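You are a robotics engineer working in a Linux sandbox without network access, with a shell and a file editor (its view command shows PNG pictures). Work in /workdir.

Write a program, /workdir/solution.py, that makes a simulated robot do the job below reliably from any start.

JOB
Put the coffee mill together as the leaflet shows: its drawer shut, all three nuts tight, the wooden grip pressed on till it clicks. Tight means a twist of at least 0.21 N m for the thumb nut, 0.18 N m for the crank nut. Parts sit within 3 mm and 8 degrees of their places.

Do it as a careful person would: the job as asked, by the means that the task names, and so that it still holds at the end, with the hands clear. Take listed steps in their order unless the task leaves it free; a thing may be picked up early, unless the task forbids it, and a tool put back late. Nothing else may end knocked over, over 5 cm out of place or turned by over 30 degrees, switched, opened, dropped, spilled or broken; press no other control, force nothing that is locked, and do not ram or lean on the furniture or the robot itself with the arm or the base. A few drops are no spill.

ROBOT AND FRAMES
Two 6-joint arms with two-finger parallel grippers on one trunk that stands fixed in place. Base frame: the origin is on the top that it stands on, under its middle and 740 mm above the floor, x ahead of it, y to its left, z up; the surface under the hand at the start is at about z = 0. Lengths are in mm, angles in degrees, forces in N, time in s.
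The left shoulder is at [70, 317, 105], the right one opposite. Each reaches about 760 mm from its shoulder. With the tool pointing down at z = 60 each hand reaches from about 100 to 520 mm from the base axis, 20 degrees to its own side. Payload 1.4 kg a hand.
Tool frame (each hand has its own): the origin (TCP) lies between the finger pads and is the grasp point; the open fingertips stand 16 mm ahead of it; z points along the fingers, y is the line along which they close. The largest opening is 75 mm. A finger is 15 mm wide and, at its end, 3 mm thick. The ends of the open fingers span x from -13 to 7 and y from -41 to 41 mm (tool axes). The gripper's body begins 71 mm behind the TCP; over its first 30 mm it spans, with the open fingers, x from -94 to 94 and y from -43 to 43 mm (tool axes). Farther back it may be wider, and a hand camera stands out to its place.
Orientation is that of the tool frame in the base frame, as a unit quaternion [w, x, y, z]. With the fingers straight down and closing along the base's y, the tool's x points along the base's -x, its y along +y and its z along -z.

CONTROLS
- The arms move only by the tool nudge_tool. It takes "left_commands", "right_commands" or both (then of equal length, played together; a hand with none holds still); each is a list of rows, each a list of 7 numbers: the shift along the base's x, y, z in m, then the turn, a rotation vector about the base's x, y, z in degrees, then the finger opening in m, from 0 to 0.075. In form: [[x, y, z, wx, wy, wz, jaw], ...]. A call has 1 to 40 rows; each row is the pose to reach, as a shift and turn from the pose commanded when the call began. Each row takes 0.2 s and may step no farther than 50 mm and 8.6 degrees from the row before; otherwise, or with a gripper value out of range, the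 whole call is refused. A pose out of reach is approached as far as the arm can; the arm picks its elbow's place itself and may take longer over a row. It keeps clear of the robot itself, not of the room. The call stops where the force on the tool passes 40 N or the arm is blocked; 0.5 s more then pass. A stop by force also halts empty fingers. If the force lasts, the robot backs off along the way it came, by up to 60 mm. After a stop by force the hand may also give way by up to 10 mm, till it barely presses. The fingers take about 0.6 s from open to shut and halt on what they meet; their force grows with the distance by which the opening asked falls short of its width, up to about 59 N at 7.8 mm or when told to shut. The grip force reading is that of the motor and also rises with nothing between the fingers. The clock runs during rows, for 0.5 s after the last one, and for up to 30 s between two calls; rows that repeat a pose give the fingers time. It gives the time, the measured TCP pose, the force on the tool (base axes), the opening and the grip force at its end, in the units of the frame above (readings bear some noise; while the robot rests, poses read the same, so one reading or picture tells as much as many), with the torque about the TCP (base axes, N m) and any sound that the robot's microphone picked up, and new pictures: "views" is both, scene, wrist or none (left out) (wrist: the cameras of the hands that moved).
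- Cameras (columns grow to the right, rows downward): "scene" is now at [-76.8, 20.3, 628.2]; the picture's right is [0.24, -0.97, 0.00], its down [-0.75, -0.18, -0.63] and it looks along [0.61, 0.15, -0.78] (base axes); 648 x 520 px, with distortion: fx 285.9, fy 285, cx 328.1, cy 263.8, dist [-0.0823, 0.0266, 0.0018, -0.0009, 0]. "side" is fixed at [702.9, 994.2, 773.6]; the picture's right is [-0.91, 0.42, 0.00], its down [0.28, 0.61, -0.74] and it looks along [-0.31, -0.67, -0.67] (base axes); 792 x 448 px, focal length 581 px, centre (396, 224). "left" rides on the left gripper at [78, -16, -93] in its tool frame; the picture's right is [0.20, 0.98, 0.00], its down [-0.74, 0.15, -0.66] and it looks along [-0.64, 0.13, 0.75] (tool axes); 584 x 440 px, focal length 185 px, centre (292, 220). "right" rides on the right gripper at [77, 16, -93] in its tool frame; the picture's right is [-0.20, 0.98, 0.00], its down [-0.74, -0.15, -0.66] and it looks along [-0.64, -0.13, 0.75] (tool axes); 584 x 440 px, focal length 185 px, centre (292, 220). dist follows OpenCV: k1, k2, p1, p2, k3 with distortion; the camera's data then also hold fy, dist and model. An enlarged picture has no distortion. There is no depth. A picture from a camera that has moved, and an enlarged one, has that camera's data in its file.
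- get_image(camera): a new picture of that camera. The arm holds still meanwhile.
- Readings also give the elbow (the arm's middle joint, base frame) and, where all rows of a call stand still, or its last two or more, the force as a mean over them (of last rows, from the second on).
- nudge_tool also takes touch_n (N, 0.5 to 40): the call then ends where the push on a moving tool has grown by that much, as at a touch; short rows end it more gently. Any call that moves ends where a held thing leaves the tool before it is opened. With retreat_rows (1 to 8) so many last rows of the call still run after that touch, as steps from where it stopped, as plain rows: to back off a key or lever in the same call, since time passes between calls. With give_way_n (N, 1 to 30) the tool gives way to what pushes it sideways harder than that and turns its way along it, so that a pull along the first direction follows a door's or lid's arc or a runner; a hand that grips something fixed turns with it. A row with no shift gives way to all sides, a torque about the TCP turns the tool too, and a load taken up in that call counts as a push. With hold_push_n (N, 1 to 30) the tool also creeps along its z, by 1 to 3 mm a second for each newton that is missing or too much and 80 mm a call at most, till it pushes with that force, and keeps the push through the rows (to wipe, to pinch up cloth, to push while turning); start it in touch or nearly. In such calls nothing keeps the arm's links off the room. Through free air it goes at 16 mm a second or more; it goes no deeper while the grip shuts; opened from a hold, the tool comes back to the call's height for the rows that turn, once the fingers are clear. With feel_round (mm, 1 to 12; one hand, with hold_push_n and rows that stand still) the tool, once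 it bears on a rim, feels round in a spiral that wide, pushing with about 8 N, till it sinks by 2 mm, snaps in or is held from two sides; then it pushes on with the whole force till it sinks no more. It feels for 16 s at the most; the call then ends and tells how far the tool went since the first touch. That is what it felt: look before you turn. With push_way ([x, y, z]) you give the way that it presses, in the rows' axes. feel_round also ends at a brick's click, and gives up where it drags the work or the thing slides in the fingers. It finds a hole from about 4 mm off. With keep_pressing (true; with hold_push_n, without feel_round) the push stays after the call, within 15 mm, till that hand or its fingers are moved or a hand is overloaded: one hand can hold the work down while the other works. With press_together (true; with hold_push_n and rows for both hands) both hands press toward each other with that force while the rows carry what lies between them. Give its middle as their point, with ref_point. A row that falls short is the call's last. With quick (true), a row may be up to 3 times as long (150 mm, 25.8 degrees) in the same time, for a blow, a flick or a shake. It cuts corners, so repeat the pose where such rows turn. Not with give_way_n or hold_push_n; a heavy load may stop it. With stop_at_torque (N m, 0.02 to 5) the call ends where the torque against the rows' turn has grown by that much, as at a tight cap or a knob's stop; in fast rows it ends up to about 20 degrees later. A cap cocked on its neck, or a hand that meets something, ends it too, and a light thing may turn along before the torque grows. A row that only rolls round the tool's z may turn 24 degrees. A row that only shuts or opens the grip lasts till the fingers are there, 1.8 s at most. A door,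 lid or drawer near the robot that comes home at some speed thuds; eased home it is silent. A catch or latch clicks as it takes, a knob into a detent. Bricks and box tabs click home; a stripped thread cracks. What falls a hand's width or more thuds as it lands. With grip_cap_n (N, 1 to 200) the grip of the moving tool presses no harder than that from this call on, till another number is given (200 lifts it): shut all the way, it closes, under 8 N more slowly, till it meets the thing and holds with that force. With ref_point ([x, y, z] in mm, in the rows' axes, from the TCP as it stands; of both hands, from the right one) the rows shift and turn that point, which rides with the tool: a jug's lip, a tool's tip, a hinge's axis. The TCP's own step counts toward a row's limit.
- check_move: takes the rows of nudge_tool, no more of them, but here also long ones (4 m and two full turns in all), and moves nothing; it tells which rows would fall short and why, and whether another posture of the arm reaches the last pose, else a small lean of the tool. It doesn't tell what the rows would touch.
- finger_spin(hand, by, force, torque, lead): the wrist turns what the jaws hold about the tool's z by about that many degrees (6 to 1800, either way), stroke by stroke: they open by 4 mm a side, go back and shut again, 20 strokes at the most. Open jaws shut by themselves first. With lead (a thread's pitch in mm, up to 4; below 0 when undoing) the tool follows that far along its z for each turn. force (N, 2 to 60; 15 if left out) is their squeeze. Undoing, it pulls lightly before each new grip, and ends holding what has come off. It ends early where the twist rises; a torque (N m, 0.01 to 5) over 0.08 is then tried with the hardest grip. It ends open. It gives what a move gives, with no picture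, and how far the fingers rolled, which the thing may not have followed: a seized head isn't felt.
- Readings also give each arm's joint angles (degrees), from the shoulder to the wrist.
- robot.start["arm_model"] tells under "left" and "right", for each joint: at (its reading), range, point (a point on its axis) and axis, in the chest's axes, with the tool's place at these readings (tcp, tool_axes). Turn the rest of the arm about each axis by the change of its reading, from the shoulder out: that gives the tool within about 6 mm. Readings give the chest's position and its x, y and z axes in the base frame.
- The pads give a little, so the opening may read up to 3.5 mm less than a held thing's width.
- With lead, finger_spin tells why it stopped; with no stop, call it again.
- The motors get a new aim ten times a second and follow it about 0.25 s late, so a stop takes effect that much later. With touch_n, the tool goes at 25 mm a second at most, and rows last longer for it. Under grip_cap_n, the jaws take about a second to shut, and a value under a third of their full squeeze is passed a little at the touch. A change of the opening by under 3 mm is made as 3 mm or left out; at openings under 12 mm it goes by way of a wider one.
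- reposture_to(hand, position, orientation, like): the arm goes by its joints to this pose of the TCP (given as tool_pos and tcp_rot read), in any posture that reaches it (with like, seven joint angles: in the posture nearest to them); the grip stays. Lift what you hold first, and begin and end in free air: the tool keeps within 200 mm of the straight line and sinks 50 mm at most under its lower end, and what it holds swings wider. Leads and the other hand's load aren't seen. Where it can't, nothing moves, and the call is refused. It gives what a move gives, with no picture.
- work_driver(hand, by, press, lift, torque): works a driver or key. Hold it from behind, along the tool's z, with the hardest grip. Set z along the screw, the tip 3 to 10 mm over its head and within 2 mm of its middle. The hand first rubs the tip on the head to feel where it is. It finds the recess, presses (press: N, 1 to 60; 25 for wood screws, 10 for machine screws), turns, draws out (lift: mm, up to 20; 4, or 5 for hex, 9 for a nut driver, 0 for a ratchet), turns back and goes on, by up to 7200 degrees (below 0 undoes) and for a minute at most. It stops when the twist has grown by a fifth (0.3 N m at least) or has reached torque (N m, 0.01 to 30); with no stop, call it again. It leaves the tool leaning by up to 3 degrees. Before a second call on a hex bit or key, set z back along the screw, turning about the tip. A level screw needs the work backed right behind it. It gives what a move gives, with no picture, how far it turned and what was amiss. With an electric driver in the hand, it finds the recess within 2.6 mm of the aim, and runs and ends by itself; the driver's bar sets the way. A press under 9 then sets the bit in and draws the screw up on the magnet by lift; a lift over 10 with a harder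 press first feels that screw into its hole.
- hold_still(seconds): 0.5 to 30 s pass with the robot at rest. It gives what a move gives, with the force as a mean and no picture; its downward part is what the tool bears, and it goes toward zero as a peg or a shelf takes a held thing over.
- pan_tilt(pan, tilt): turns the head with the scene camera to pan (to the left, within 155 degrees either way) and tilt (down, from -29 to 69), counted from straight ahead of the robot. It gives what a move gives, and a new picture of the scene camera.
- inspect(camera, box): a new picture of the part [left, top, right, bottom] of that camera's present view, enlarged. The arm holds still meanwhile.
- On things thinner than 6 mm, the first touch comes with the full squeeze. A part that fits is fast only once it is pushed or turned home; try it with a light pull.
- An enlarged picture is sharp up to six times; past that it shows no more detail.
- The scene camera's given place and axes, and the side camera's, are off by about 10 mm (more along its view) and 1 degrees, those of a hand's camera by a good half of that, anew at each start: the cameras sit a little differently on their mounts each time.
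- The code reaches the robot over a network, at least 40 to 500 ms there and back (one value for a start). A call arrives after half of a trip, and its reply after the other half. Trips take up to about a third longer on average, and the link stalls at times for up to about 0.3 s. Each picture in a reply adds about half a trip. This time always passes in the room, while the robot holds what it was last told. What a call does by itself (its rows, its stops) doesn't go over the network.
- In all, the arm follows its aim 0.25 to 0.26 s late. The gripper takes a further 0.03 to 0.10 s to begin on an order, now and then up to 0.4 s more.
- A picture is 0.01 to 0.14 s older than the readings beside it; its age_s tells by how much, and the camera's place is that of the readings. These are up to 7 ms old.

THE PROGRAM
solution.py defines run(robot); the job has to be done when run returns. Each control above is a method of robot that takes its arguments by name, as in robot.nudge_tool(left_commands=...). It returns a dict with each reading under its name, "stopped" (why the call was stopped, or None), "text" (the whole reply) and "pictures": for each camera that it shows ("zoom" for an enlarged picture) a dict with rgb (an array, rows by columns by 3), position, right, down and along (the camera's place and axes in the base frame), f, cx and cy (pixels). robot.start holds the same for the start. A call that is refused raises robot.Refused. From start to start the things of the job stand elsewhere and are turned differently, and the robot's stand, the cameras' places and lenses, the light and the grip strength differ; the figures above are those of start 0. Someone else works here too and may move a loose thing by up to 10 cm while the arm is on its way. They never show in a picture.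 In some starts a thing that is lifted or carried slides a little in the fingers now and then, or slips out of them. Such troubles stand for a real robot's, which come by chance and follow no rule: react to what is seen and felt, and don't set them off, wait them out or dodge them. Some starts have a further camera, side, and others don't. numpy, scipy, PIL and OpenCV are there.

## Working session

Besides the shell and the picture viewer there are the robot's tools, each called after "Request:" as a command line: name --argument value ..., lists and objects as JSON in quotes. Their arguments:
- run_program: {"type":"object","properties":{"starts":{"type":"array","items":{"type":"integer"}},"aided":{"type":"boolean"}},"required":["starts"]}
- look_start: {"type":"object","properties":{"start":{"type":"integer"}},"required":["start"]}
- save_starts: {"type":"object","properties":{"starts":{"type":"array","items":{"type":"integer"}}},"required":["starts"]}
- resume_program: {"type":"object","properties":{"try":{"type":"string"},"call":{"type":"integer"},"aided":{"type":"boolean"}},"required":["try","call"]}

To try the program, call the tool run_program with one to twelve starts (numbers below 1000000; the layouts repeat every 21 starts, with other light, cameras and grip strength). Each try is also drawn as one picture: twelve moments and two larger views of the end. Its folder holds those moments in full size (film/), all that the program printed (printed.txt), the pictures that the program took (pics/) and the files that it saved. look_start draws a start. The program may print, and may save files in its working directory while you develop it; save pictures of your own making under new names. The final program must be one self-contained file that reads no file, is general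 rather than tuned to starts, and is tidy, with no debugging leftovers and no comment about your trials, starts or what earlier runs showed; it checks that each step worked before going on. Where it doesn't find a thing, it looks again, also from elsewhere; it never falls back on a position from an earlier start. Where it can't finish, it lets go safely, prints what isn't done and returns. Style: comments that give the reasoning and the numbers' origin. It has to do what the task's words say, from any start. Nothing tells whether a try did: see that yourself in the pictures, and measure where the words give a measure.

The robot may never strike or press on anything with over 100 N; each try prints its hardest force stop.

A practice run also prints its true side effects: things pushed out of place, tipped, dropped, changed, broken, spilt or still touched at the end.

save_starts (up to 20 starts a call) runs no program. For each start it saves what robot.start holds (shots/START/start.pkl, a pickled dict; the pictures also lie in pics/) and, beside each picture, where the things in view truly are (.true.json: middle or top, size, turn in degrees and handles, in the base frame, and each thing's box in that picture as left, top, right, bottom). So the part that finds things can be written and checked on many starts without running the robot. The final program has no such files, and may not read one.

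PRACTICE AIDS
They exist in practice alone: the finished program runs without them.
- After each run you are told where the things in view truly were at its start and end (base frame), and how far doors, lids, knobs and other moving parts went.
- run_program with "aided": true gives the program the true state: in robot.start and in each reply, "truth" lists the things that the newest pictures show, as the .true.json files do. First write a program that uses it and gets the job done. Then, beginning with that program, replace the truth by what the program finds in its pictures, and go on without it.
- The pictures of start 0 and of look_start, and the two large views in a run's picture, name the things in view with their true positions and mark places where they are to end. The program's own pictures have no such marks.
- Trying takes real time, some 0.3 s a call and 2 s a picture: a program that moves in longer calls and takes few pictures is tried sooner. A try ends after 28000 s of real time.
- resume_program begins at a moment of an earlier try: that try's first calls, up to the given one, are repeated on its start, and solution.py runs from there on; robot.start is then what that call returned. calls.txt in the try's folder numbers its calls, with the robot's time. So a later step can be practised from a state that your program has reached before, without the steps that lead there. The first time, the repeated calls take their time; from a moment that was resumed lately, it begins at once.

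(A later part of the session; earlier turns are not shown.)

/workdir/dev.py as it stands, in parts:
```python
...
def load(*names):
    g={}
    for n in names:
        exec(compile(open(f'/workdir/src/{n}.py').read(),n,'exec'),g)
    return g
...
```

View /workdir/runs/038_start71/film.png

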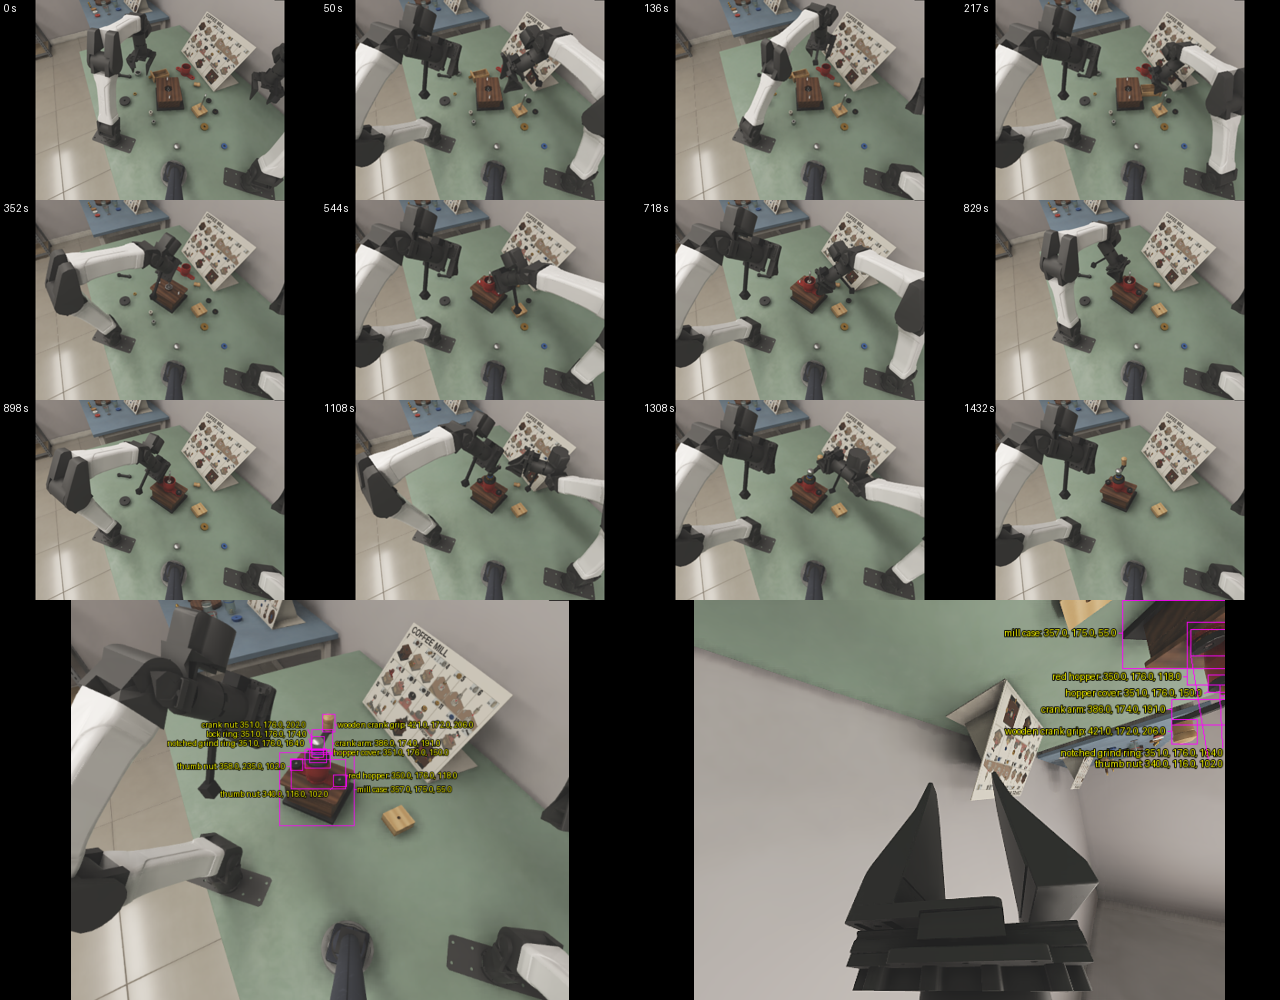

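```bash
cd /workdir && ./lg 038_start71 "STEP 18" | cut -c1-190; ./lg 038_start84 "STEP 18" | cut -c1-190 | head -40
```

```text
STEP 18 press the wooden grip on #756 1252s cpu 75 real 2311
 sight_seated v221 #758 crank arm scene 1.0 2.0 2.0 5.0 => fit(0.67 n409 s1.3 [ 1.3 -1.6 0.5 0.6 0.5 -1.8]) TRUE [ -0.5 -1.7 176. ] yaw -90 tilt 1
 > take_thing #758 1252s cpu 77 wooden grip way(left lean 115 w24 score 12 extra blk [])
 sight_loose v222 #761 wooden grip left => fit(0.62 n571 s3.1 [-6. -4.6 3.5 -0.2 -0.2 -1.1]) 
 sight_held v223 #767 left => fit(0.56 n445 s1.2 [ 0.5 0.1 -0.5 0.6 -0. -0.2]) 
 > put_down #767 1271s cpu 78 way(left lean 115 w24 score 18 extra blk [])
 sight_held v224 #769 left => fit(0.55 n449 s0.8 [-0.1 0.1 0.1 0. -0. 0. ]) 
 sink #771 False [-174.8 109.6 17.7] -> [-174.4 110. 14.8] short 2.3 F [-0.3, -0.7, 3.0]
 > take_thing #773 1285s cpu 79 wooden grip way(right lean 85 w24 score 17 extra blk [])
 sight_loose v225 #776 wooden grip right => fit(0.66 n587 s2.7 [-2.7 4.6 0.5 -0.3 -0.4 0.2]) 
 sight_held v226 #782 right => fit(0.53 n219 s0.8 [-0.1 -0.1 1.1 0.2 0.5 0.3]) 
 sight_held v227 #784 right => fit(0.46 n382 s0.8 [-0. 0.1 1. -1. 0.6 0.2]) 
 sight_case v228 #785 right 0.5 => None 
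 sight_case v229 #786 right 0.5 => None 
 sight_case v230 #787 right 0.6 => None 
 sight_seated v232 #789 crank arm right 1.0 2.0 2.0 5.0 => fit(0.73 n479 s1.8 [ 1.4 -1.2 -1.6 0.5 0.5 0.3]) TRUE [ -0.5 -1.7 176. ] yaw -90 tilt 1
 > feel_in #789 1305s cpu 81 right
 sink #794 False [ -1.3 -72.9 205.7] -> [ 0.1 -73.7 202.8] short 2.5 F [-1.0, -1.1, 1.0]
 sink #797 False [ -0.8 -74.1 207.3] -> [ -0.4 -73.3 202.4] short 2.1 F [0.8, -0.5, 1.4]
 sink #804 False [ -2.8 -74.3 206.7] -> [ -2. -74.4 201.8] short 1.4 F [1.5, 1.0, 0.9]
 sink #810 False [ -3.2 -73.3 206.6] -> [ -3.3 -72.9 203. ] short 2.6 F [1.2, 0.7, 1.6]
 sink #814 False [ 0.8 -74.6 206.4] -> [ 1. -74.5 203.4] short 3.0 F [-1.8, -1.9, 1.5]
 sink #818 False [ 0.5 -73.2 206.7] -> [ 0.5 -72.5 202.5] short 2.0 F [-0.3, -0.6, 2.4]
 sink #825 False [ -1.4 -74.2 201.1] -> [ -1.1 -74.1 199.3] short 2.8 F [0.0, 0.5, 1.6]
 sink #831 False [ -2.7 -71.3 205.5] -> [ -2.3 -71.8 202.8] short 2.3 F [0.7, 0.9, 0.7]
 sink #835 False [ -4.4 -73. 206.8] -> [ -4.4 -72.2 203.1] short 2.7 F [-0.2, 0.4, 1.5]
 sink #840 False [ -2.1 -75.7 205.8] -> [ -1.8 -75.2 202.8] short 2.3 F [-0.1, 0.1, 1.7]
 > reach_crank #851 1384s cpu 82 way(right lean 90 w48 score 17 extra blk [])
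 sight_seated v233 #853 crank arm right 1.0 2.0 2.0 5.0 => fit(0.74 n317 s1.1 [-0.7 1. -0.1 -0.9 0.7 0.8]) TRUE [ -0.7 -2.7 176. ] yaw -89 tilt 1
 !! #855 1397s nudge_tool None ["right joints allow a turn about the tool's z of: [20.0, -200.0]", 'heard: snap']
STEP 19 see that the drawer is still shut #858 1401s cpu 82 real 2551
 sight_seated v236 #862 drawer scene 2.0 4.0 1.2 2.0 0.3 1.5 => None TRUE [ 0.2 -55.4 14. ] yaw 0 tilt 0
 sight_seated v237 #863 drawer scene 2.0 18.0 1.2 2.0 0.3 1.5 => None TRUE [ 0.2 -55.4 14. ] yaw 0 tilt 0
STEP 20 point the crank as the leaflet shows #864 1407s cpu 83 real 2559
 sight_seated v239 #866 crank arm scene 1.0 2.0 2.0 5.0 => fit(0.82 n183 s0.9 [ 1.1 0.5 0.4 -0.1 -0.7 0.5]) TRUE [ 0.2 -2.3 176. ] yaw -89 tilt 1
 > swing_crank #866 1407s cpu 83 None
 > reach_crank #866 1407s cpu 84 way(right lean 50 w27 score 100 extra blk [])
 sight_seated v240 #868 crank arm right 1.0 2.0 2.0 5.0 => fit(0.71 n387 s1.2 [-1.6 0.2 -0.4 -0. 0.1 0.1]) TRUE [ 0.2 -2.3 176. ] yaw -89 tilt 1
 sight_seated v241 #876 crank arm right 1.0 2.0 2.0 5.0 => None TRUE [ 0. -2.5 176. ] yaw -85 tilt 1
 sight_seated v242 #877 crank arm right 1.0 2.0 2.0 20.0 => None TRUE [ 0. -2.5 176. ] yaw -85 tilt 1
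ALL DONE #878 1425s
END hopper TRUE [ 0. -0.9 89. ] yaw 179 tilt 0
END wooden grip TRUE [ 5.9 -71.8 186. ] yaw 163 tilt 1
END drawer TRUE [ -0. -55.6 14. ] yaw 0 tilt 0
END spindle TRUE [ 0. -0.9 65. ] yaw 178 tilt 1
END thumb nut TRUE [-60.8 0.6 95. ] yaw -30 tilt 0
END thumb nut TRUE [59.6 -0.6 95. ] yaw -52 tilt 0
END hopper cover TRUE [ 0.2 -1.9 141. ] yaw 68 tilt 1
END thrust washer TRUE [ 0. -0.9 85. ] yaw 150 tilt 1
END grind ring TRUE [ 0.2 -1.9 157. ] yaw -42 tilt 1
END lock ring TRUE [ 0.2 -1.9 170. ] yaw 35 tilt 1
END crank arm TRUE [ 0. -2.5 176. ] yaw -85 tilt 1
END sleeve TRUE [ -0.1 0.1 115. ] yaw -50 tilt 1
END cone burr TRUE [-1.1 -0.1 93. ] yaw 158 tilt 1
END outer burr TRUE [-0.1 0.1 81. ] yaw -180 tilt 0
END crank nut TRUE [ 0.2 -1.9 192. ] yaw -70 tilt 1
FINISHED #884 1432s rss 234 cpu 85 real 2600

STEP 18 press the wooden grip on #740 1295s cpu 58 real 2684
 sight_seated v194 #742 crank arm scene 1.0 2.0 2.0 5.0 => fit(0.76 n386 s0.5 [ 0.3 0.4 -0.2 -0. 0.6 -0.6]) TRUE [ 0.7 -1.3 177. ] yaw -123 tilt 0
 > take_thing #742 1295s cpu 59 wooden grip way(left lean 75 w24 score 16 extra blk [])
 sight_loose v195 #747 wooden grip left => fit(0.70 n593 s3.4 [-4.8 -0.5 2. -0.9 1.5 -0.1]) 
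 sight_held v196 #751 left => fit(0.65 n537 s1.5 [ 0.1 -0. -1.3 -1.4 2.4 0.4]) 
 sight_held v197 #753 left => fit(0.59 n539 s0.3 [-0. -0. 0. 0.1 -0.1 -0.3]) 
 sight_case v198 #754 left 0.5 => None 
 sight_case v199 #755 left 0.5 => None 
 sight_case v200 #756 left 0.6 => None 
 sight_seated v202 #758 crank arm left 1.0 2.0 2.0 5.0 => fit(0.81 n450 s1.4 [-0.4 -1.6 -0.4 -0.9 -0.1 1.2]) TRUE [ 0.7 -1.3 177. ] yaw -123 tilt 0
 > feel_in #758 1323s cpu 61 left
 > reach_crank #768 1340s cpu 61 way(right lean 90 w48 score 17 extra blk [])
 sight_seated v203 #770 crank arm right 1.0 2.0 2.0 5.0 => fit(0.69 n393 s2.9 [-3.7 3.6 -1.3 1. 0.3 -1.7]) TRUE [ 0.7 -1.3 177. ] yaw -123 tilt 0
 !! #773 1355s nudge_tool None ["right joints allow a turn about the tool's z of: [20.0, -210.0]", 'heard: snap']
STEP 19 see that the drawer is still shut #776 1360s cpu 61 real 2762
 sight_seated v206 #780 drawer scene 2.0 4.0 1.2 2.0 0.3 1.5 => None TRUE [ 1.2 -56.7 14. ] yaw -0 tilt 0
 sight_seated v207 #781 drawer scene 2.0 18.0 1.2 2.0 0.3 1.5 => None TRUE [ 1.2 -56.7 14. ] yaw -0 tilt 0
STEP 20 point the crank as the leaflet shows #782 1368s cpu 62 real 2771
 sight_seated v209 #784 crank arm scene 1.0 2.0 2.0 5.0 => fit(0.90 n238 s3.1 [ 4.9 -1.8 1.3 -0.1 -0.5 0.7]) TRUE [ 0.7 -1.3 177. ] yaw -123 tilt 0
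 > swing_crank #784 1368s cpu 62 None
 > reach_crank #784 1368s cpu 62 way(left lean 50 w27 score 120 extra blk [])
 sight_seated v210 #786 crank arm left 1.0 2.0 2.0 5.0 => fit(0.76 n263 s1.5 [-1.2 -1.4 0.9 -0.1 0.1 -0.4]) TRUE [ 0.7 -1.3 177. ] yaw -123 tilt 0
 sight_seated v211 #793 crank arm left 1.0 2.0 2.0 5.0 => None TRUE [ -0.5 -0.6 177. ] yaw -118 tilt 1
 sight_seated v212 #794 crank arm left 1.0 2.0 2.0 20.0 => None TRUE [ -0.5 -0.6 177. ] yaw -118 tilt 1
 > reach_crank #794 1382s cpu 63 way(left lean 50 w27 score 18 extra blk [])
 sight_seated v213 #796 crank arm left 1.0 2.0 2.0 5.0 => None TRUE [ -0.5 -0.6 177. ] yaw -118 tilt 1
 sight_seated v214 #797 crank arm left 1.0 2.0 2.0 20.0 => None TRUE [ -0.5 -0.6 177. ] yaw -118 tilt 1
 TROUBLE #802 1395s the fingers missed the crank arm ['point_crank', 'w', 'swing_crank', 'close_on']
 sight_seated v216 #806 crank arm scene 1.0 2.0 2.0 5.0 => None TRUE [ -0.5 -0.6 177. ] yaw -118 tilt 1
 sight_seated v217 #807 crank arm scene 1.0 2.0 2.0 20.0 => None TRUE [ -0.5 -0.6 177. ] yaw -118 tilt 1
 > swing_crank #807 1397s cpu 65 None
 > reach_crank #807 1397s cpu 65 way(left lean 50 w27 score 12 extra blk [])
 sight_seated v218 #809 crank arm left 1.0 2.0 2.0 5.0 => None TRUE [ -0.5 -0.6 177. ] yaw -118 tilt 1
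 sight_seated v219 #810 crank arm left 1.0 2.0 2.0 20.0 => None TRUE [ -0.5 -0.6 177. ] yaw -118 tilt 1
 TROUBLE #814 1408s the fingers missed the crank arm ['point_crank', 'w', 'swing_crank', 'close_on']
 sight_seated v221 #818 crank arm scene 1.0 2.0 2.0 5.0 => None TRUE [ -0.5 -0.6 177. ] yaw -118 tilt 1
 sight_seated v222 #819 crank arm scene 1.0 2.0 2.0 20.0 => None TRUE [ -0.5 -0.6 177. ] yaw -118 tilt 1
 > swing_crank #819 1410s cpu 67 None
 > reach_crank #819 1410s cpu 67 way(left lean 50 w27 score 6 extra blk [])
 sight_seated v223 #821 crank arm left 1.0 2.0 2.0 5.0 => None TRUE [ -0.5 -0.6 177. ] yaw -118 tilt 1
```

```bash
cd /workdir && cat > tmp/tr.py <<'EOF'
"""tmp/tr.py run first last [names]: true poses in the views"""
import sys,pickle
run,a,b=sys.argv[1],int(sys.argv[2]),int(sys.argv[3]); names=sys.argv[4:] or ['mill case','crank arm']; last=None
for n in range(a,b+1):
    try: d=pickle.load(open(f'runs/{run}/v{n:03d}.pkl','rb'))
    except FileNotFoundError: continue
    s=[(t['name'],t['centre'],t['yaw'],t['tilt']) for t in d['truth'] or [] if any(x in t['name'] for x in names)]
    if s and s!=last: print(n,'#%d'%d['call'],d['name'],*s); last=s
EOF
./py tmp/tr.py 038_start71 233 242;  ./py tmp/tr.py 038_start84 203 215; grep -n "^#86[7-9]\|^#87[0-6]" runs/038_start71/replies.txt | cut -c1-260; for s in 64 73 70 67 69 68; do echo == $s; grep "STEP 1[6-9]\|STEP 20\|swing\|crank arm.*TRUE" runs/038_start$s/log.txt | sed 's/=>.*TRUE/TRUE/; s/sight_seated//; s/1.0 2.0 2.0//; s/  */ /g' | awk '{k=$0; sub(/.*TRUE/,"",k); if (k!=p) print; p=k}' | cut -c1-110; done
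```

```text
233 #853 right ('mill case', [371.0, 124.0, 55.0], 68.0, 0) ('crank arm', [398.0, 113.0, 191.0], -21.0, 1)
234 #859 scene ('mill case', [371.0, 124.0, 55.0], 68.0, 0) ('crank arm', [398.0, 114.0, 191.0], -21.0, 1)
241 #876 right ('mill case', [357.0, 175.0, 55.0], 82.0, 0) ('crank arm', [386.0, 174.0, 191.0], -3.0, 1)
203 #770 right ('mill case', [239.0, 363.0, 55.0], 117.0, 0) ('crank arm', [267.0, 357.0, 192.0], -6.0, 0)
211 #793 left ('mill case', [180.0, 416.0, 55.0], 136.0, 0) ('crank arm', [208.0, 421.0, 191.0], 18.0, 1)
867:#867 1411.9 [2565] nudge_tool [14] ["right joints allow a turn about the tool's z of: [120.0, -110.0]"] ('right', [408.2, 70.0, 243.1], [-1.6, -2.7, -0.1], 42.8, 0.1, [44.8, 21.5, 0.0, 63.2, 46.1, 82.4, -6.2])
868:#868 1411.9 [2566] inspect ['right', 4] [] None
869:#869 1414.2 [2568] nudge_tool [7] ["right joints allow a turn about the tool's z of: [120.0, -110.0]"] ('right', [432.6, 92.7, 212.8], [-2.0, -2.7, -2.1], 42.8, 0.0, [44.6, 28.4, 0.0, 60.1, 42.5, 82.1, -6.4])
870:#870 1415.2 [2568] nudge_tool [2] ["right joints allow a turn about the tool's z of: [120.0, -110.0]"] ('right', [432.7, 93.4, 212.3], [-2.1, -1.8, -2.0], 42.8, 0.0, [44.8, 28.4, 0.0, 60.4, 42.1, 82.7, -6.3])
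871:#871 1416.2 [2569] nudge_tool [2] ["right joints allow a turn about the tool's z of: [120.0, -110.0]"] ('right', [431.7, 94.2, 213.9], [0.2, -1.0, -1.4], 42.8, 0.2, [45.0, 28.4, 0.0, 60.1, 42.3, 82.8, -6.2])
872:#872 1417.4 [2572] nudge_tool [2] ["right joints allow a turn about the tool's z of: [120.0, -110.0]"] ('right', [431.7, 94.1, 213.9], [-2.5, -3.6, 0.4], 26.2, 56.2, [45.0, 28.5, 0.0, 60.0, 42.5, 82.7, -6.3])
873:#873 1420.1 [2582] nudge_tool [11] ["right joints allow a turn about the tool's z of: [120.0, -120.0]"] ('right', [413.3, 168.4, 217.4], [5.6, -9.2, 1.1], 25.8, 56.5, [54.9, 44.1, 0.0, 33.9, 51.8, 96.5, -1.2])
874:#874 1421.3 [2586] nudge_tool [2] ["right joints allow a turn about the tool's z of: [120.0, -120.0]"] ('right', [407.9, 172.5, 217.1], [1.3, -6.5, -2.2], 43.5, 2.7, [55.4, 44.1, 0.0, 33.8, 51.9, 96.1, -0.5])
875:#875 1423.1 [2590] nudge_tool [6] ["right joints allow a turn about the tool's z of: [120.0, -120.0]"] ('right', [377.4, 161.1, 235.6], [0.5, 0.7, -1.1], 42.8, 0.0, [56.0, 36.8, 0.0, 41.3, 52.3, 92.0, 0.6])
876:#876 1423.1 [2591] inspect ['right', 4] [] None
== 64
STEP 16 put the crank arm on #621 986s cpu 73 real 1504
 v228 #645 crank arm left 1.0 1.0 2.0 1.0 1.0 2.0 TRUE [ 0.5 1.5 173. ] yaw 90 tilt 4
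STEP 17 tighten the crank nut #646 1022s cpu 77 real 1552
 v230 #648 crank arm scene 5.0 TRUE [ 0.5 1.5 173. ] yaw 90 tilt 4
 > swing_crank #648 1022s cpu 78 crank nut
 v231 #650 crank arm left 5.0 TRUE [ 0.5 1.5 173. ] yaw 90 tilt 4
 v232 #658 crank arm left 5.0 TRUE [ 0.4 3.3 172. ] yaw 80 tilt 5
 v234 #667 crank arm left 5.0 TRUE [ 1. 3.2 172. ] yaw 81 tilt 5
 v236 #677 crank arm right 5.0 TRUE [ 0.6 2. 173. ] yaw 75 tilt 4
 v238 #688 crank arm left 5.0 TRUE [ 1.3 1.8 173. ] yaw 71 tilt 4
 v247 #719 crank arm right 5.0 TRUE [ 0.9 1.6 173. ] yaw 72 tilt 4
STEP 18 press the wooden grip on #766 1274s cpu 86 real 2364
 v250 #768 crank arm scene 5.0 TRUE [ 0.9 1.6 177. ] yaw 72 tilt 1
 v259 #820 crank arm right 5.0 TRUE [ 1.4 2.4 176. ] yaw 73 tilt 1
STEP 19 see that the drawer is still shut #826 1364s cpu 90 real 2518
STEP 20 point the crank as the leaflet shows #831 1370s cpu 90 real 2526
 v264 #833 crank arm scene 5.0 TRUE [ 1.4 1.4 176. ] yaw 73 tilt 1
 > swing_crank #833 1370s cpu 90 None
 v265 #835 crank arm left 5.0 TRUE [ 1.4 1.4 176. ] yaw 73 tilt 1
 v266 #843 crank arm left 5.0 TRUE [ 0.5 2.4 176. ] yaw 76 tilt 1
== 73
STEP 16 put the crank arm on #712 1140s cpu 149 real 1636
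 v266 #738 crank arm left 1.0 1.0 2.0 1.0 1.0 2.0 TRUE [ -0.5 3.2 173. ] yaw 89 tilt 4
STEP 17 tighten the crank nut #739 1179s cpu 154 real 1690
 v268 #741 crank arm scene 5.0 TRUE [ -0.5 3.2 173. ] yaw 89 tilt 4
 v274 #763 crank arm right 5.0 TRUE [ -0.1 1.8 173. ] yaw 89 tilt 4
STEP 18 press the wooden grip on #808 1358s cpu 158 real 2361
 v277 #810 crank arm scene 5.0 TRUE [ 0.1 2.2 176. ] yaw 87 tilt 1
STEP 19 see that the drawer is still shut #846 1421s cpu 161 real 2456
STEP 20 point the crank as the leaflet shows #851 1428s cpu 162 real 2464
 v291 #853 crank arm scene 5.0 TRUE [ 0.1 2.2 176. ] yaw 87 tilt 1
 > swing_crank #853 1428s cpu 162 None
 v292 #855 crank arm right 5.0 TRUE [ 0.1 2.2 176. ] yaw 87 tilt 1
 v293 #863 crank arm right 5.0 TRUE [ 2.9 1.9 176. ] yaw 25 tilt 1
== 70
STEP 16 put the crank arm on #540 892s cpu 58 real 1366
 v168 #574 crank arm left 1.0 1.0 2.0 1.0 1.0 2.0 TRUE [ -0.3 2.2 173. ] yaw 90 tilt 4
STEP 17 tighten the crank nut #575 934s cpu 63 real 1430
 v170 #577 crank arm scene 5.0 TRUE [ -0.3 2.2 173. ] yaw 90 tilt 4
 v179 #602 crank arm right 5.0 TRUE [ 0.3 2.2 173. ] yaw 91 tilt 4
 v181 #640 crank arm scene 5.0 TRUE [ 1.3 2.8 173. ] yaw 95 tilt 4
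STEP 18 press the wooden grip on #671 1154s cpu 70 real 2222
 v185 #673 crank arm scene 5.0 TRUE [ 1.2 1.9 176. ] yaw 94 tilt 1
 v194 #713 crank arm right 5.0 TRUE [ 1.5 2.3 176. ] yaw 93 tilt 1
STEP 19 see that the drawer is still shut #719 1227s cpu 74 real 2338
STEP 20 point the crank as the leaflet shows #724 1233s cpu 74 real 2345
 v199 #726 crank arm scene 5.0 TRUE [ 0.6 1.8 176. ] yaw 93 tilt 1
 > swing_crank #726 1233s cpu 74 None
 v200 #728 crank arm right 5.0 TRUE [ 0.6 1.8 176. ] yaw 93 tilt 1
 v201 #735 crank arm right 5.0 TRUE [ 1. -1.5 178. ] yaw 31 tilt 1
END crank arm TRUE [ 1.4 1.5 176. ] yaw 29 tilt 1
== 67
STEP 16 put the crank arm on #581 978s cpu 66 real 1424
 v166 #602 crank arm left 1.0 1.0 2.0 1.0 1.0 2.0 TRUE [ 2.4 -1.4 173. ] yaw -0 tilt 4
STEP 17 tighten the crank nut #603 1013s cpu 70 real 1475
 v168 #605 crank arm scene 5.0 TRUE [ 2.4 -1.4 173. ] yaw -0 tilt 4
 v177 #629 crank arm left 5.0 TRUE [ 2.2 -0.6 173. ] yaw 1 tilt 4
STEP 18 press the wooden grip on #676 1196s cpu 75 real 2104
 v180 #678 crank arm scene 5.0 TRUE [ 2.2 -0.6 177. ] yaw -5 tilt 1
 v188 #702 crank arm right 5.0 TRUE [ 1.6 -0.8 176. ] yaw -6 tilt 1
STEP 19 see that the drawer is still shut #707 1258s cpu 80 real 2199
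STEP 20 point the crank as the leaflet shows #713 1265s cpu 81 real 2209
 v194 #715 crank arm scene 5.0 TRUE [ 1.6 -0.8 177. ] yaw -6 tilt 1
 > swing_crank #715 1265s cpu 81 None
 v195 #717 crank arm right 5.0 TRUE [ 1.6 -0.8 177. ] yaw -6 tilt 1
 v196 #724 crank arm right 5.0 TRUE [ 1.9 -0.4 177. ] yaw -3 tilt 1
== 69
STEP 16 put the crank arm on #651 1186s cpu 72 real 1644
 v185 #675 crank arm left 1.0 1.0 2.0 1.0 1.0 2.0 TRUE [ 2.3 0.1 173. ] yaw 0 tilt 4
STEP 17 tighten the crank nut #676 1229s cpu 76 real 1690
 v187 #678 crank arm scene 5.0 TRUE [ 2.3 0.1 173. ] yaw 0 tilt 4
 v194 #706 crank arm left 5.0 TRUE [ 1.7 -0.1 173. ] yaw -1 tilt 4
STEP 18 press the wooden grip on #752 1436s cpu 81 real 2408
 v197 #754 crank arm scene 5.0 TRUE [ 1.4 0.7 177. ] yaw -6 tilt 1
 v206 #816 crank arm left 5.0 TRUE [ 2.1 -0.5 176. ] yaw -5 tilt 1
STEP 19 see that the drawer is still shut #822 1551s cpu 86 real 2590
STEP 20 point the crank as the leaflet shows #828 1559s cpu 86 real 2599
 v212 #830 crank arm scene 5.0 TRUE [ 2.1 -0.5 176. ] yaw -5 tilt 1
 > swing_crank #830 1559s cpu 86 None
 v213 #832 crank arm right 5.0 TRUE [ 2.1 -0.5 176. ] yaw -5 tilt 1
 v214 #840 crank arm right 5.0 TRUE [ 1.7 -0.7 176. ] yaw 0 tilt 1
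== 68
STEP 16 put the crank arm on #551 1008s cpu 63 real 1470
 v167 #585 crank arm right 1.0 1.0 2.0 1.0 1.0 2.0 TRUE [ -0.1 -2.3 173. ] yaw -87 tilt 4
STEP 17 tighten the crank nut #586 1060s cpu 67 real 1555
 v169 #588 crank arm scene 5.0 TRUE [ -0.1 -2.3 173. ] yaw -87 tilt 4
 v180 #678 crank arm scene 5.0 TRUE [ 1. -1. 177.] yaw -90 tilt 1
STEP 18 press the wooden grip on #700 1334s cpu 74 real 2557
 v184 #702 crank arm scene 5.0 TRUE [ 0.9 -1.2 177. ] yaw -95 tilt 1
 v203 #773 crank arm left 5.0 TRUE [ 1.2 -1.5 177. ] yaw -94 tilt 1
STEP 19 see that the drawer is still shut #780 1453s cpu 83 real 2695
STEP 20 point the crank as the leaflet shows #786 1460s cpu 83 real 2702
 v209 #788 crank arm scene 5.0 TRUE [ 0.3 -1.2 177. ] yaw -94 tilt 1
 > swing_crank #788 1460s cpu 84 None
 v210 #790 crank arm left 5.0 TRUE [ 0.3 -1.2 177. ] yaw -94 tilt 1
 v211 #797 crank arm left 5.0 TRUE [ 2.3 2. 178. ] yaw -58 tilt 1
 v212 #800 crank arm right 5.0 TRUE [ 0.8 -1.3 176. ] yaw -57 tilt 1
 TROUBLE #804 1494s the fingers meet something ['point_crank', 'w', 'swing_crank', 'w', 'reach_crank', 'come_i
 v218 #811 crank arm scene 5.0 TRUE [ 2.8 -2.7 176. ] yaw -59 tilt 2
 > swing_crank #812 1496s cpu 91 None
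 v220 #815 crank arm left 5.0 TRUE [ 2.8 -2.7 176. ] yaw -59 tilt 2
 TROUBLE #821 1518s the fingers missed the crank arm ['point_crank', 'w', 'swing_crank', 'close_on']
 v223 #825 crank arm scene 5.0 TRUE [ 2.8 -2.7 176. ] yaw -59 tilt 2
 > swing_crank #826 1520s cpu 93 None
 v225 #828 crank arm left 5.0 TRUE [ 2.8 -2.7 176. ] yaw -59 tilt 2
 TROUBLE #833 1536s the fingers missed the crank arm ['point_crank', 'w', 'swing_crank', 'close_on']
 v228 #837 crank arm scene 5.0 TRUE [ 2.8 -2.7 176. ] yaw -59 tilt 2
 > swing_crank #838 1537s cpu 96 None
 v230 #840 crank arm left 5.0 TRUE [ 2.8 -2.7 176. ] yaw -59 tilt 2
 TROUBLE #845 1554s the fingers missed the crank arm ['point_crank', 'w', 'swing_crank', 'close_on']
 v232 #849 crank arm scene 5.0 TRUE [ 2.8 -2.7 176. ] yaw -59 tilt 2
 > swing_crank #850 1555s cpu 98 None
 v234 #853 crank arm right 5.0 TRUE [ 2.8 -2.7 176. ] yaw -59 tilt 2
 TROUBLE #860 1574s the fingers missed the crank arm ['point_crank', 'w', 'swing_crank', 'close_on']
 v237 #864 crank arm scene 5.0 TRUE [ 2.8 -2.7 176. ] yaw -59 tilt 2
 > swing_crank #865 1576s cpu 99 None
 v239 #867 crank arm right 5.0 TRUE [ 2.8 -2.7 176. ] yaw -59 tilt 2
 TROUBLE #872 1588s the fingers missed the crank arm ['point_crank', 'w', 'swing_crank', 'close_on']
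END crank arm TRUE [ 2.8 -2.7 176. ] yaw -59 tilt 2
```

```bash
cd /workdir && ./py tmp/tr.py 038_start64 226 270 | cut -c1-150; ./py tmp/tr.py 038_start73 290 295 'mill case' 'crank arm' 'grip'| cut -c1-190;  ./py tmp/tr.py 038_start71 238 242 'mill case' 'crank arm' 'grip'| cut -c1-190; grep "^#6[5-9][0-9] .*nudge" runs/038_start64/replies.txt | sed 's/\["[a-z]* joints allow[^]]*\]"\]//' | cut -c1-170 | head -24
```

```text
226 #633 left ('mill case', [425.0, 201.0, 55.0], -92.0, 0) ('crank arm', [466.0, 202.0, 232.0], -2.0, 0)
228 #645 left ('mill case', [425.0, 201.0, 55.0], -92.0, 0) ('crank arm', [469.0, 199.0, 190.0], -2.0, 4)
232 #658 left ('mill case', [425.0, 201.0, 55.0], -92.0, 0) ('crank arm', [470.0, 193.0, 190.0], -12.0, 5)
234 #667 left ('mill case', [425.0, 201.0, 55.0], -92.0, 0) ('crank arm', [470.0, 193.0, 190.0], -11.0, 5)
236 #677 right ('mill case', [425.0, 201.0, 55.0], -92.0, 0) ('crank arm', [468.0, 190.0, 190.0], -17.0, 4)
238 #688 left ('mill case', [425.0, 201.0, 55.0], -92.0, 0) ('crank arm', [467.0, 187.0, 190.0], -21.0, 4)
247 #719 right ('mill case', [425.0, 201.0, 55.0], -92.0, 0) ('crank arm', [467.0, 188.0, 190.0], -20.0, 4)
248 #765 left ('mill case', [425.0, 201.0, 55.0], -92.0, 0) ('crank arm', [467.0, 188.0, 191.0], -20.0, 1)
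259 #820 right ('mill case', [425.0, 201.0, 55.0], -92.0, 0) ('crank arm', [468.0, 188.0, 191.0], -19.0, 1)
260 #827 scene ('mill case', [425.0, 201.0, 55.0], -92.0, 0) ('crank arm', [467.0, 188.0, 191.0], -19.0, 1)
266 #843 left ('mill case', [378.0, 171.0, 55.0], -108.0, 0) ('crank arm', [417.0, 149.0, 191.0], -32.0, 1)
290 #852 scene ('mill case', [330.0, 239.0, 55.0], -151.0, 0) ('crank arm', [350.0, 199.0, 191.0], -64.0, 1) ('wooden crank grip', [366.0, 167.0, 206.0], 151.0, 1)
293 #863 right ('mill case', [321.0, 254.0, 55.0], -154.0, 0) ('crank arm', [301.0, 217.0, 191.0], -129.0, 1) ('wooden crank grip', [279.0, 189.0, 206.0], 105.0, 1)
238 #865 scene ('mill case', [371.0, 124.0, 55.0], 68.0, 0) ('crank arm', [398.0, 114.0, 191.0], -21.0, 1) ('wooden crank grip', [431.0, 101.0, 206.0], -114.0, 1)
241 #876 right ('mill case', [357.0, 175.0, 55.0], 82.0, 0) ('crank arm', [386.0, 174.0, 191.0], -3.0, 1) ('wooden crank grip', [421.0, 172.0, 206.0], -115.0, 1)
#651 1029.1 [1560] nudge_tool [7]  ('left', [494.2, 197.8, 217.5], [0.2, 0.7, 1.6], 33.8, 0.1, [11.7, 0.9, 0.0, 97.8, 26.6, 85.0, -3.2])
#652 1030.1 [1561] nudge_tool [2]  ('left', [494.6, 196.0, 216.8], [-1.7, 0.9, -2.1], 33.8, 0.1, [12.0, 1.0, 0.0, 97.7, 26.5, 85.2, -3.2])
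#653 1031.1 [1561] nudge_tool [2]  ('left', [496.3, 196.5, 217.6], [-0.2, 0.2, 1.8], 33.8, 0.1, [11.9, 1.2, 0.0, 97.4, 26.5, 85.2, -3.2])
#654 1032.4 [1564] nudge_tool [2]  ('left', [496.4, 196.7, 218.0], [2.2, -0.4, 2.4], 6.9, 58.1, [11.9, 1.3, 0.0, 97.2, 26.6, 85.4, -3.4])
#655 1034.2 [1570] nudge_tool [6]  ('left', [491.8, 173.8, 219.3], [3.9, 1.6, 0.4], 6.7, 57.8, [16.7, 1.2, 0.0, 97.3, 26.1, 90.7, -1.8])
#656 1035.4 [1572] nudge_tool [2]  ('left', [488.9, 169.3, 218.3], [1.6, -0.3, 1.6], 33.6, 0.1, [16.8, 1.2, 0.0, 97.2, 26.5, 89.5, -0.5])
#657 1037.3 [1573] nudge_tool [6]  ('left', [463.3, 176.1, 239.9], [1.2, 0.1, 0.5], 33.6, 0.1, [16.8, -3.9, 0.0, 97.4, 31.5, 89.2, -0.4])
#659 1039.3 [1575] nudge_tool [3]  ('left', [460.9, 186.5, 246.5], [2.6, -1.8, 2.4], 33.6, 0.1, [15.5, -4.5, 0.0, 96.2, 33.6, 89.3, 0.4])
#661 1042.0 [1578] nudge_tool [7]  ('left', [492.6, 183.5, 217.5], [-2.7, 0.6, -1.7], 33.6, 0.0, [14.7, 1.5, 0.0, 96.9, 27.1, 89.2, 0.3])
#662 1043.0 [1578] nudge_tool [2]  ('left', [494.4, 183.3, 217.2], [-2.3, 1.6, -1.0], 33.6, 0.0, [14.8, 1.7, 0.0, 97.0, 26.5, 89.3, 0.3])
#663 1044.3 [1581] nudge_tool [2]  ('left', [495.2, 183.2, 217.2], [-2.8, 0.7, 0.3], 6.9, 58.0, [14.7, 1.8, 0.0, 96.8, 26.5, 89.3, 0.3])
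#664 1045.9 [1586] nudge_tool [5]  ('left', [491.9, 174.1, 218.0], [4.5, 2.1, 1.0], 6.9, 58.0, [17.2, 1.4, 0.0, 97.2, 26.2, 92.8, 0.6])
#665 1047.1 [1588] nudge_tool [2]  ('left', [490.4, 169.5, 218.1], [1.6, 0.3, 0.1], 33.8, 0.0, [17.5, 1.4, 0.0, 97.2, 26.2, 92.0, 1.6])
#666 1049.0 [1590] nudge_tool [6]  ('left', [463.2, 175.7, 240.1], [1.2, -0.4, -0.2], 33.8, 0.0, [17.6, -3.8, 0.0, 97.1, 31.8, 91.8, 1.9])
#668 1052.1 [1592] nudge_tool [9]  ('left', [260.0, 256.0, 285.0], [0.7, -1.3, 2.0], 33.8, 0.0, [11.9, -38.2, 0.0, 102.1, 66.5, 89.4, 0.2])
#669 1056.2 [1594] nudge_tool [17]  ('right', [472.2, 152.9, 221.2], [-1.7, -3.1, -0.4], 33.6, 0.0, [47.6, 29.1, 0.0, 73.0, 7.4, 90.1, 1.6])
#671 1058.6 [1596] nudge_tool [7]  ('right', [499.4, 182.3, 203.9], [-5.0, -5.6, -2.7], 33.6, 0.0, [47.5, 39.4, 0.0, 61.1, 8.4, 89.7, 1.2])
#672 1059.6 [1597] nudge_tool [2]  ('right', [499.9, 180.8, 202.0], [-3.1, -3.3, -0.1], 33.6, 0.0, [47.4, 39.5, 0.0, 60.9, 9.0, 89.7, 1.2])
#673 1061.2 [1599] nudge_tool [2]  ('right', [500.0, 181.8, 202.2], [0.8, 1.3, 0.5], 7.1, 58.1, [47.4, 39.5, 0.0, 61.1, 8.6, 89.7, 1.3])
#674 1062.6 [1604] nudge_tool [4]  ('right', [496.0, 170.3, 205.4], [4.4, 6.9, 1.3], 6.9, 58.0, [46.8, 35.6, 0.0, 67.9, 4.4, 88.9, 1.4])
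#675 1064.2 [1607] nudge_tool [2]  ('right', [495.6, 170.1, 203.9], [0.9, 0.6, -0.5], 33.8, 0.1, [46.8, 35.6, 0.0, 68.0, 4.3, 88.9, 1.5])
#676 1066.1 [1608] nudge_tool [6]  ('right', [472.8, 142.7, 211.4], [2.8, 3.5, 0.9], 33.8, 0.1, [46.6, 27.6, 0.0, 77.1, 5.3, 88.9, 1.0])
#678 1070.7 [1612] nudge_tool [17]  ('right', [250.8, -271.6, 273.5], [0.5, -0.5, 1.3], 33.8, 0.3, [8.5, -38.2, 0.0, 102.6, 69.9, 90.4, 1.2])
#679 1073.2 [1613] nudge_tool [9]  ('left', [458.5, 186.7, 245.4], [-2.5, 1.6, -3.0], 33.8, 0.1, [14.8, -4.8, 0.0, 96.5, 33.8, 86.8, -2.1])
```

```bash
cd /workdir && ./lg 038_start80 "STEP 5" "STEP 10" | cut -c1-170 | grep -v "sight_loose\|take_thing"; ./lg 038_start65 "STEP 8" "STEP 10" | cut -c1-170| grep -v "sight_loose\|take_thing"
```

```text
STEP 5 put the outer burr on #110 136s cpu 23 real 264
 sight_held v61 #121 left => fit(0.64 n536 s0.8 [0. 0.2 0.5 0.5 0.1 0.5]) 
 sight_held v62 #123 left => fit(0.60 n306 s0.6 [-0. 0. 0. 0.1 -0.1 0.9]) 
 > feel_in #124 157s cpu 26 left
 sink #128 False [ 0.1 -0.3 92.1] -> [ 0.4 1.8 88.4] short 2.3 F [-0.6, 0.3, 3.2]
 sink #133 False [-0.7 1.6 91.8] -> [-1.1 2. 88.1] short 2.1 F [-3.8, -1.1, 9.0]
 sight_seated v64 #145 outer burr left 1.0 1.0 2.0 1.0 1.0 2.0 => fit(0.69 n410 s1.7 [-2. -0.1 0.6 0.1 0.2 -1.3]) TRUE [ 0. 0.5 81. ] yaw -58 tilt 0
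STEP 6 put the spindle on #146 184s cpu 26 real 343
 sight_held v67 #155 left => fit(0.65 n443 s1.4 [ 0.5 0.4 1.1 0.9 0.5 -0.7]) 
 sight_held v68 #157 left => fit(0.65 n432 s1.0 [0.1 0. 0.5 1.2 1.5 1. ]) 
 sight_held v71 #160 left => fit(0.63 n428 s0.8 [-0.1 -0. -0.6 0.2 -0.1 0.9]) 
 sight_tilt v71 #160 left => fit(0.81 n198 s1.6 [-0.6 2.4 0. -1.8 -1.9 0.1]) TRUE [ 3.5 -4.5 115. ] yaw 1 tilt 1
 > feel_in #160 202s cpu 27 left
 sink #166 False [ 1. 2.3 78.6] -> [ 0.5 2.3 76.1] short 2.0 F [0.3, -0.2, 1.1]
 sight_seated v72 #170 spindle left 1.0 1.0 2.0 1.0 1.0 2.0 => fit(0.76 n460 s2.1 [-1.3 0.5 -1.7 -1. -1. 1.4]) TRUE [ 0. 0.5 65. ] yaw -1 tilt 0
STEP 7 put the thrust washer on #171 217s cpu 28 real 390
 sight_held v78 #182 left => fit(0.63 n315 s0.9 [-0. 0.3 0.4 0.2 -1.7 0.1]) 
 sight_held v79 #184 left => fit(0.55 n321 s0.6 [-0. -0. -0.4 -0.5 -1.5 0. ]) 
 > feel_in #185 237s cpu 30 left
 sight_seated v81 #195 thrust washer left 1.0 1.0 2.0 1.0 1.0 2.0 => fit(0.68 n145 s1.1 [ 0.1 1.2 -1. 0.3 0.3 0.1]) TRUE [ 0. -0.9 85. ] yaw 85 tilt 0
STEP 8 put the cone burr on #196 254s cpu 30 real 447
 sight_held v85 #204 left => fit(0.67 n414 s0.9 [ 0.3 0.1 0.2 -1.3 -0.4 0.2]) 
 sight_held v86 #206 left => fit(0.69 n423 s0.7 [-0. 0. -0.1 0.4 0.9 -0.9]) 
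 > feel_in #207 271s cpu 31 left
 sight_seated v88 #216 cone burr left 1.0 1.0 2.0 1.0 1.0 2.0 => fit(0.82 n335 s1.3 [ 0.5 1.5 -0.2 -0.3 -0.4 -0.3]) TRUE [-0.7 -0.2 93. ] yaw -69 tilt 0
STEP 9 put the sleeve on #217 286s cpu 32 real 488
 sight_held v93 #228 left => fit(0.64 n323 s0.7 [ 0.3 -0.1 0. 0.4 0.2 0. ]) 
 sight_held v94 #230 left => fit(0.67 n310 s1.7 [ 0. -0. 1.5 1.9 3.7 -0. ]) 
 > feel_in #231 303s cpu 33 left
 sink #237 False [ 1. -0.1 185.3] -> [ -2.7 8.4 142.2] short 6.8 F [-1.9, 0.7, 2.7]
 TROUBLE #238 316s the sleeve sticks on its way ['fit', 'put_on', 'w', 'feel_in']
 sight_held v99 #245 left => fit(0.54 n218 s1.4 [ 0.5 0.5 0.8 0.3 -0.6 0.1]) 
 sight_case v100 #246 left 0.5 => None 
 > feel_in #247 321s cpu 35 left
 !! #260 340s nudge_tool None ["left joints allow a turn about the tool's z of: [110.0, -130.0]", 'heard: thud']
 sight_seated v102 #261 sleeve left 1.0 1.0 2.0 1.0 1.0 2.0 => None TRUE [-6.4 97.4 1. ] yaw -176 tilt 90
 sight_seated v103 #263 sleeve scene 1.0 1.0 2.0 1.0 1.0 2.0 => None TRUE [-6.4 97.4 1. ] yaw -176 tilt 90
STEP 8 put the cone burr on #273 409s cpu 43 real 639
 sight_held v104 #285 left => fit(0.65 n403 s0.8 [-0.1 0.1 -0.2 0.9 0.2 0.5]) 
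 sight_held v105 #287 left => fit(0.61 n400 s0.2 [-0. -0. -0. 0.2 0.4 0.1]) 
 > feel_in #288 432s cpu 44 left
 sight_seated v107 #298 cone burr left 1.0 1.0 2.0 1.0 1.0 2.0 => fit(0.82 n367 s0.7 [ 0.2 -0.2 0.3 -0.2 -0.6 -0.3]) TRUE [ 0.8 0.5 93. ] yaw -66 tilt 0
STEP 9 put the sleeve on #299 449s cpu 44 real 690
 sight_held v112 #308 left => fit(0.58 n322 s1.4 [ 0. 0.1 0.9 1.8 2.7 -0.4]) 
 sight_held v113 #310 left => fit(0.58 n185 s0.3 [-0. 0. 0. 0. 0.2 -0. ]) 
 > feel_in #311 467s cpu 47 left
 sink #318 False [ 0.8 -0.1 186.8] -> [ 1.2 3.1 138.7] short 3.6 F [-1.9, 0.8, 1.1]
 TROUBLE #319 481s the sleeve sticks on its way ['fit', 'put_on', 'w', 'feel_in']
 sight_held v118 #326 left => fit(0.65 n184 s2.6 [ 0.3 0. -0.1 4.9 3.8 0.1]) 
 > feel_in #327 486s cpu 48 left
 sight_seated v120 #336 sleeve left 1.0 1.0 2.0 1.0 1.0 2.0 => fit(0.84 n448 s1.6 [-1.5 -0.1 2.4 -0.3 -0.1 0.7]) TRUE [ -0.1 0.2 117. ] yaw -74 tilt 0
```

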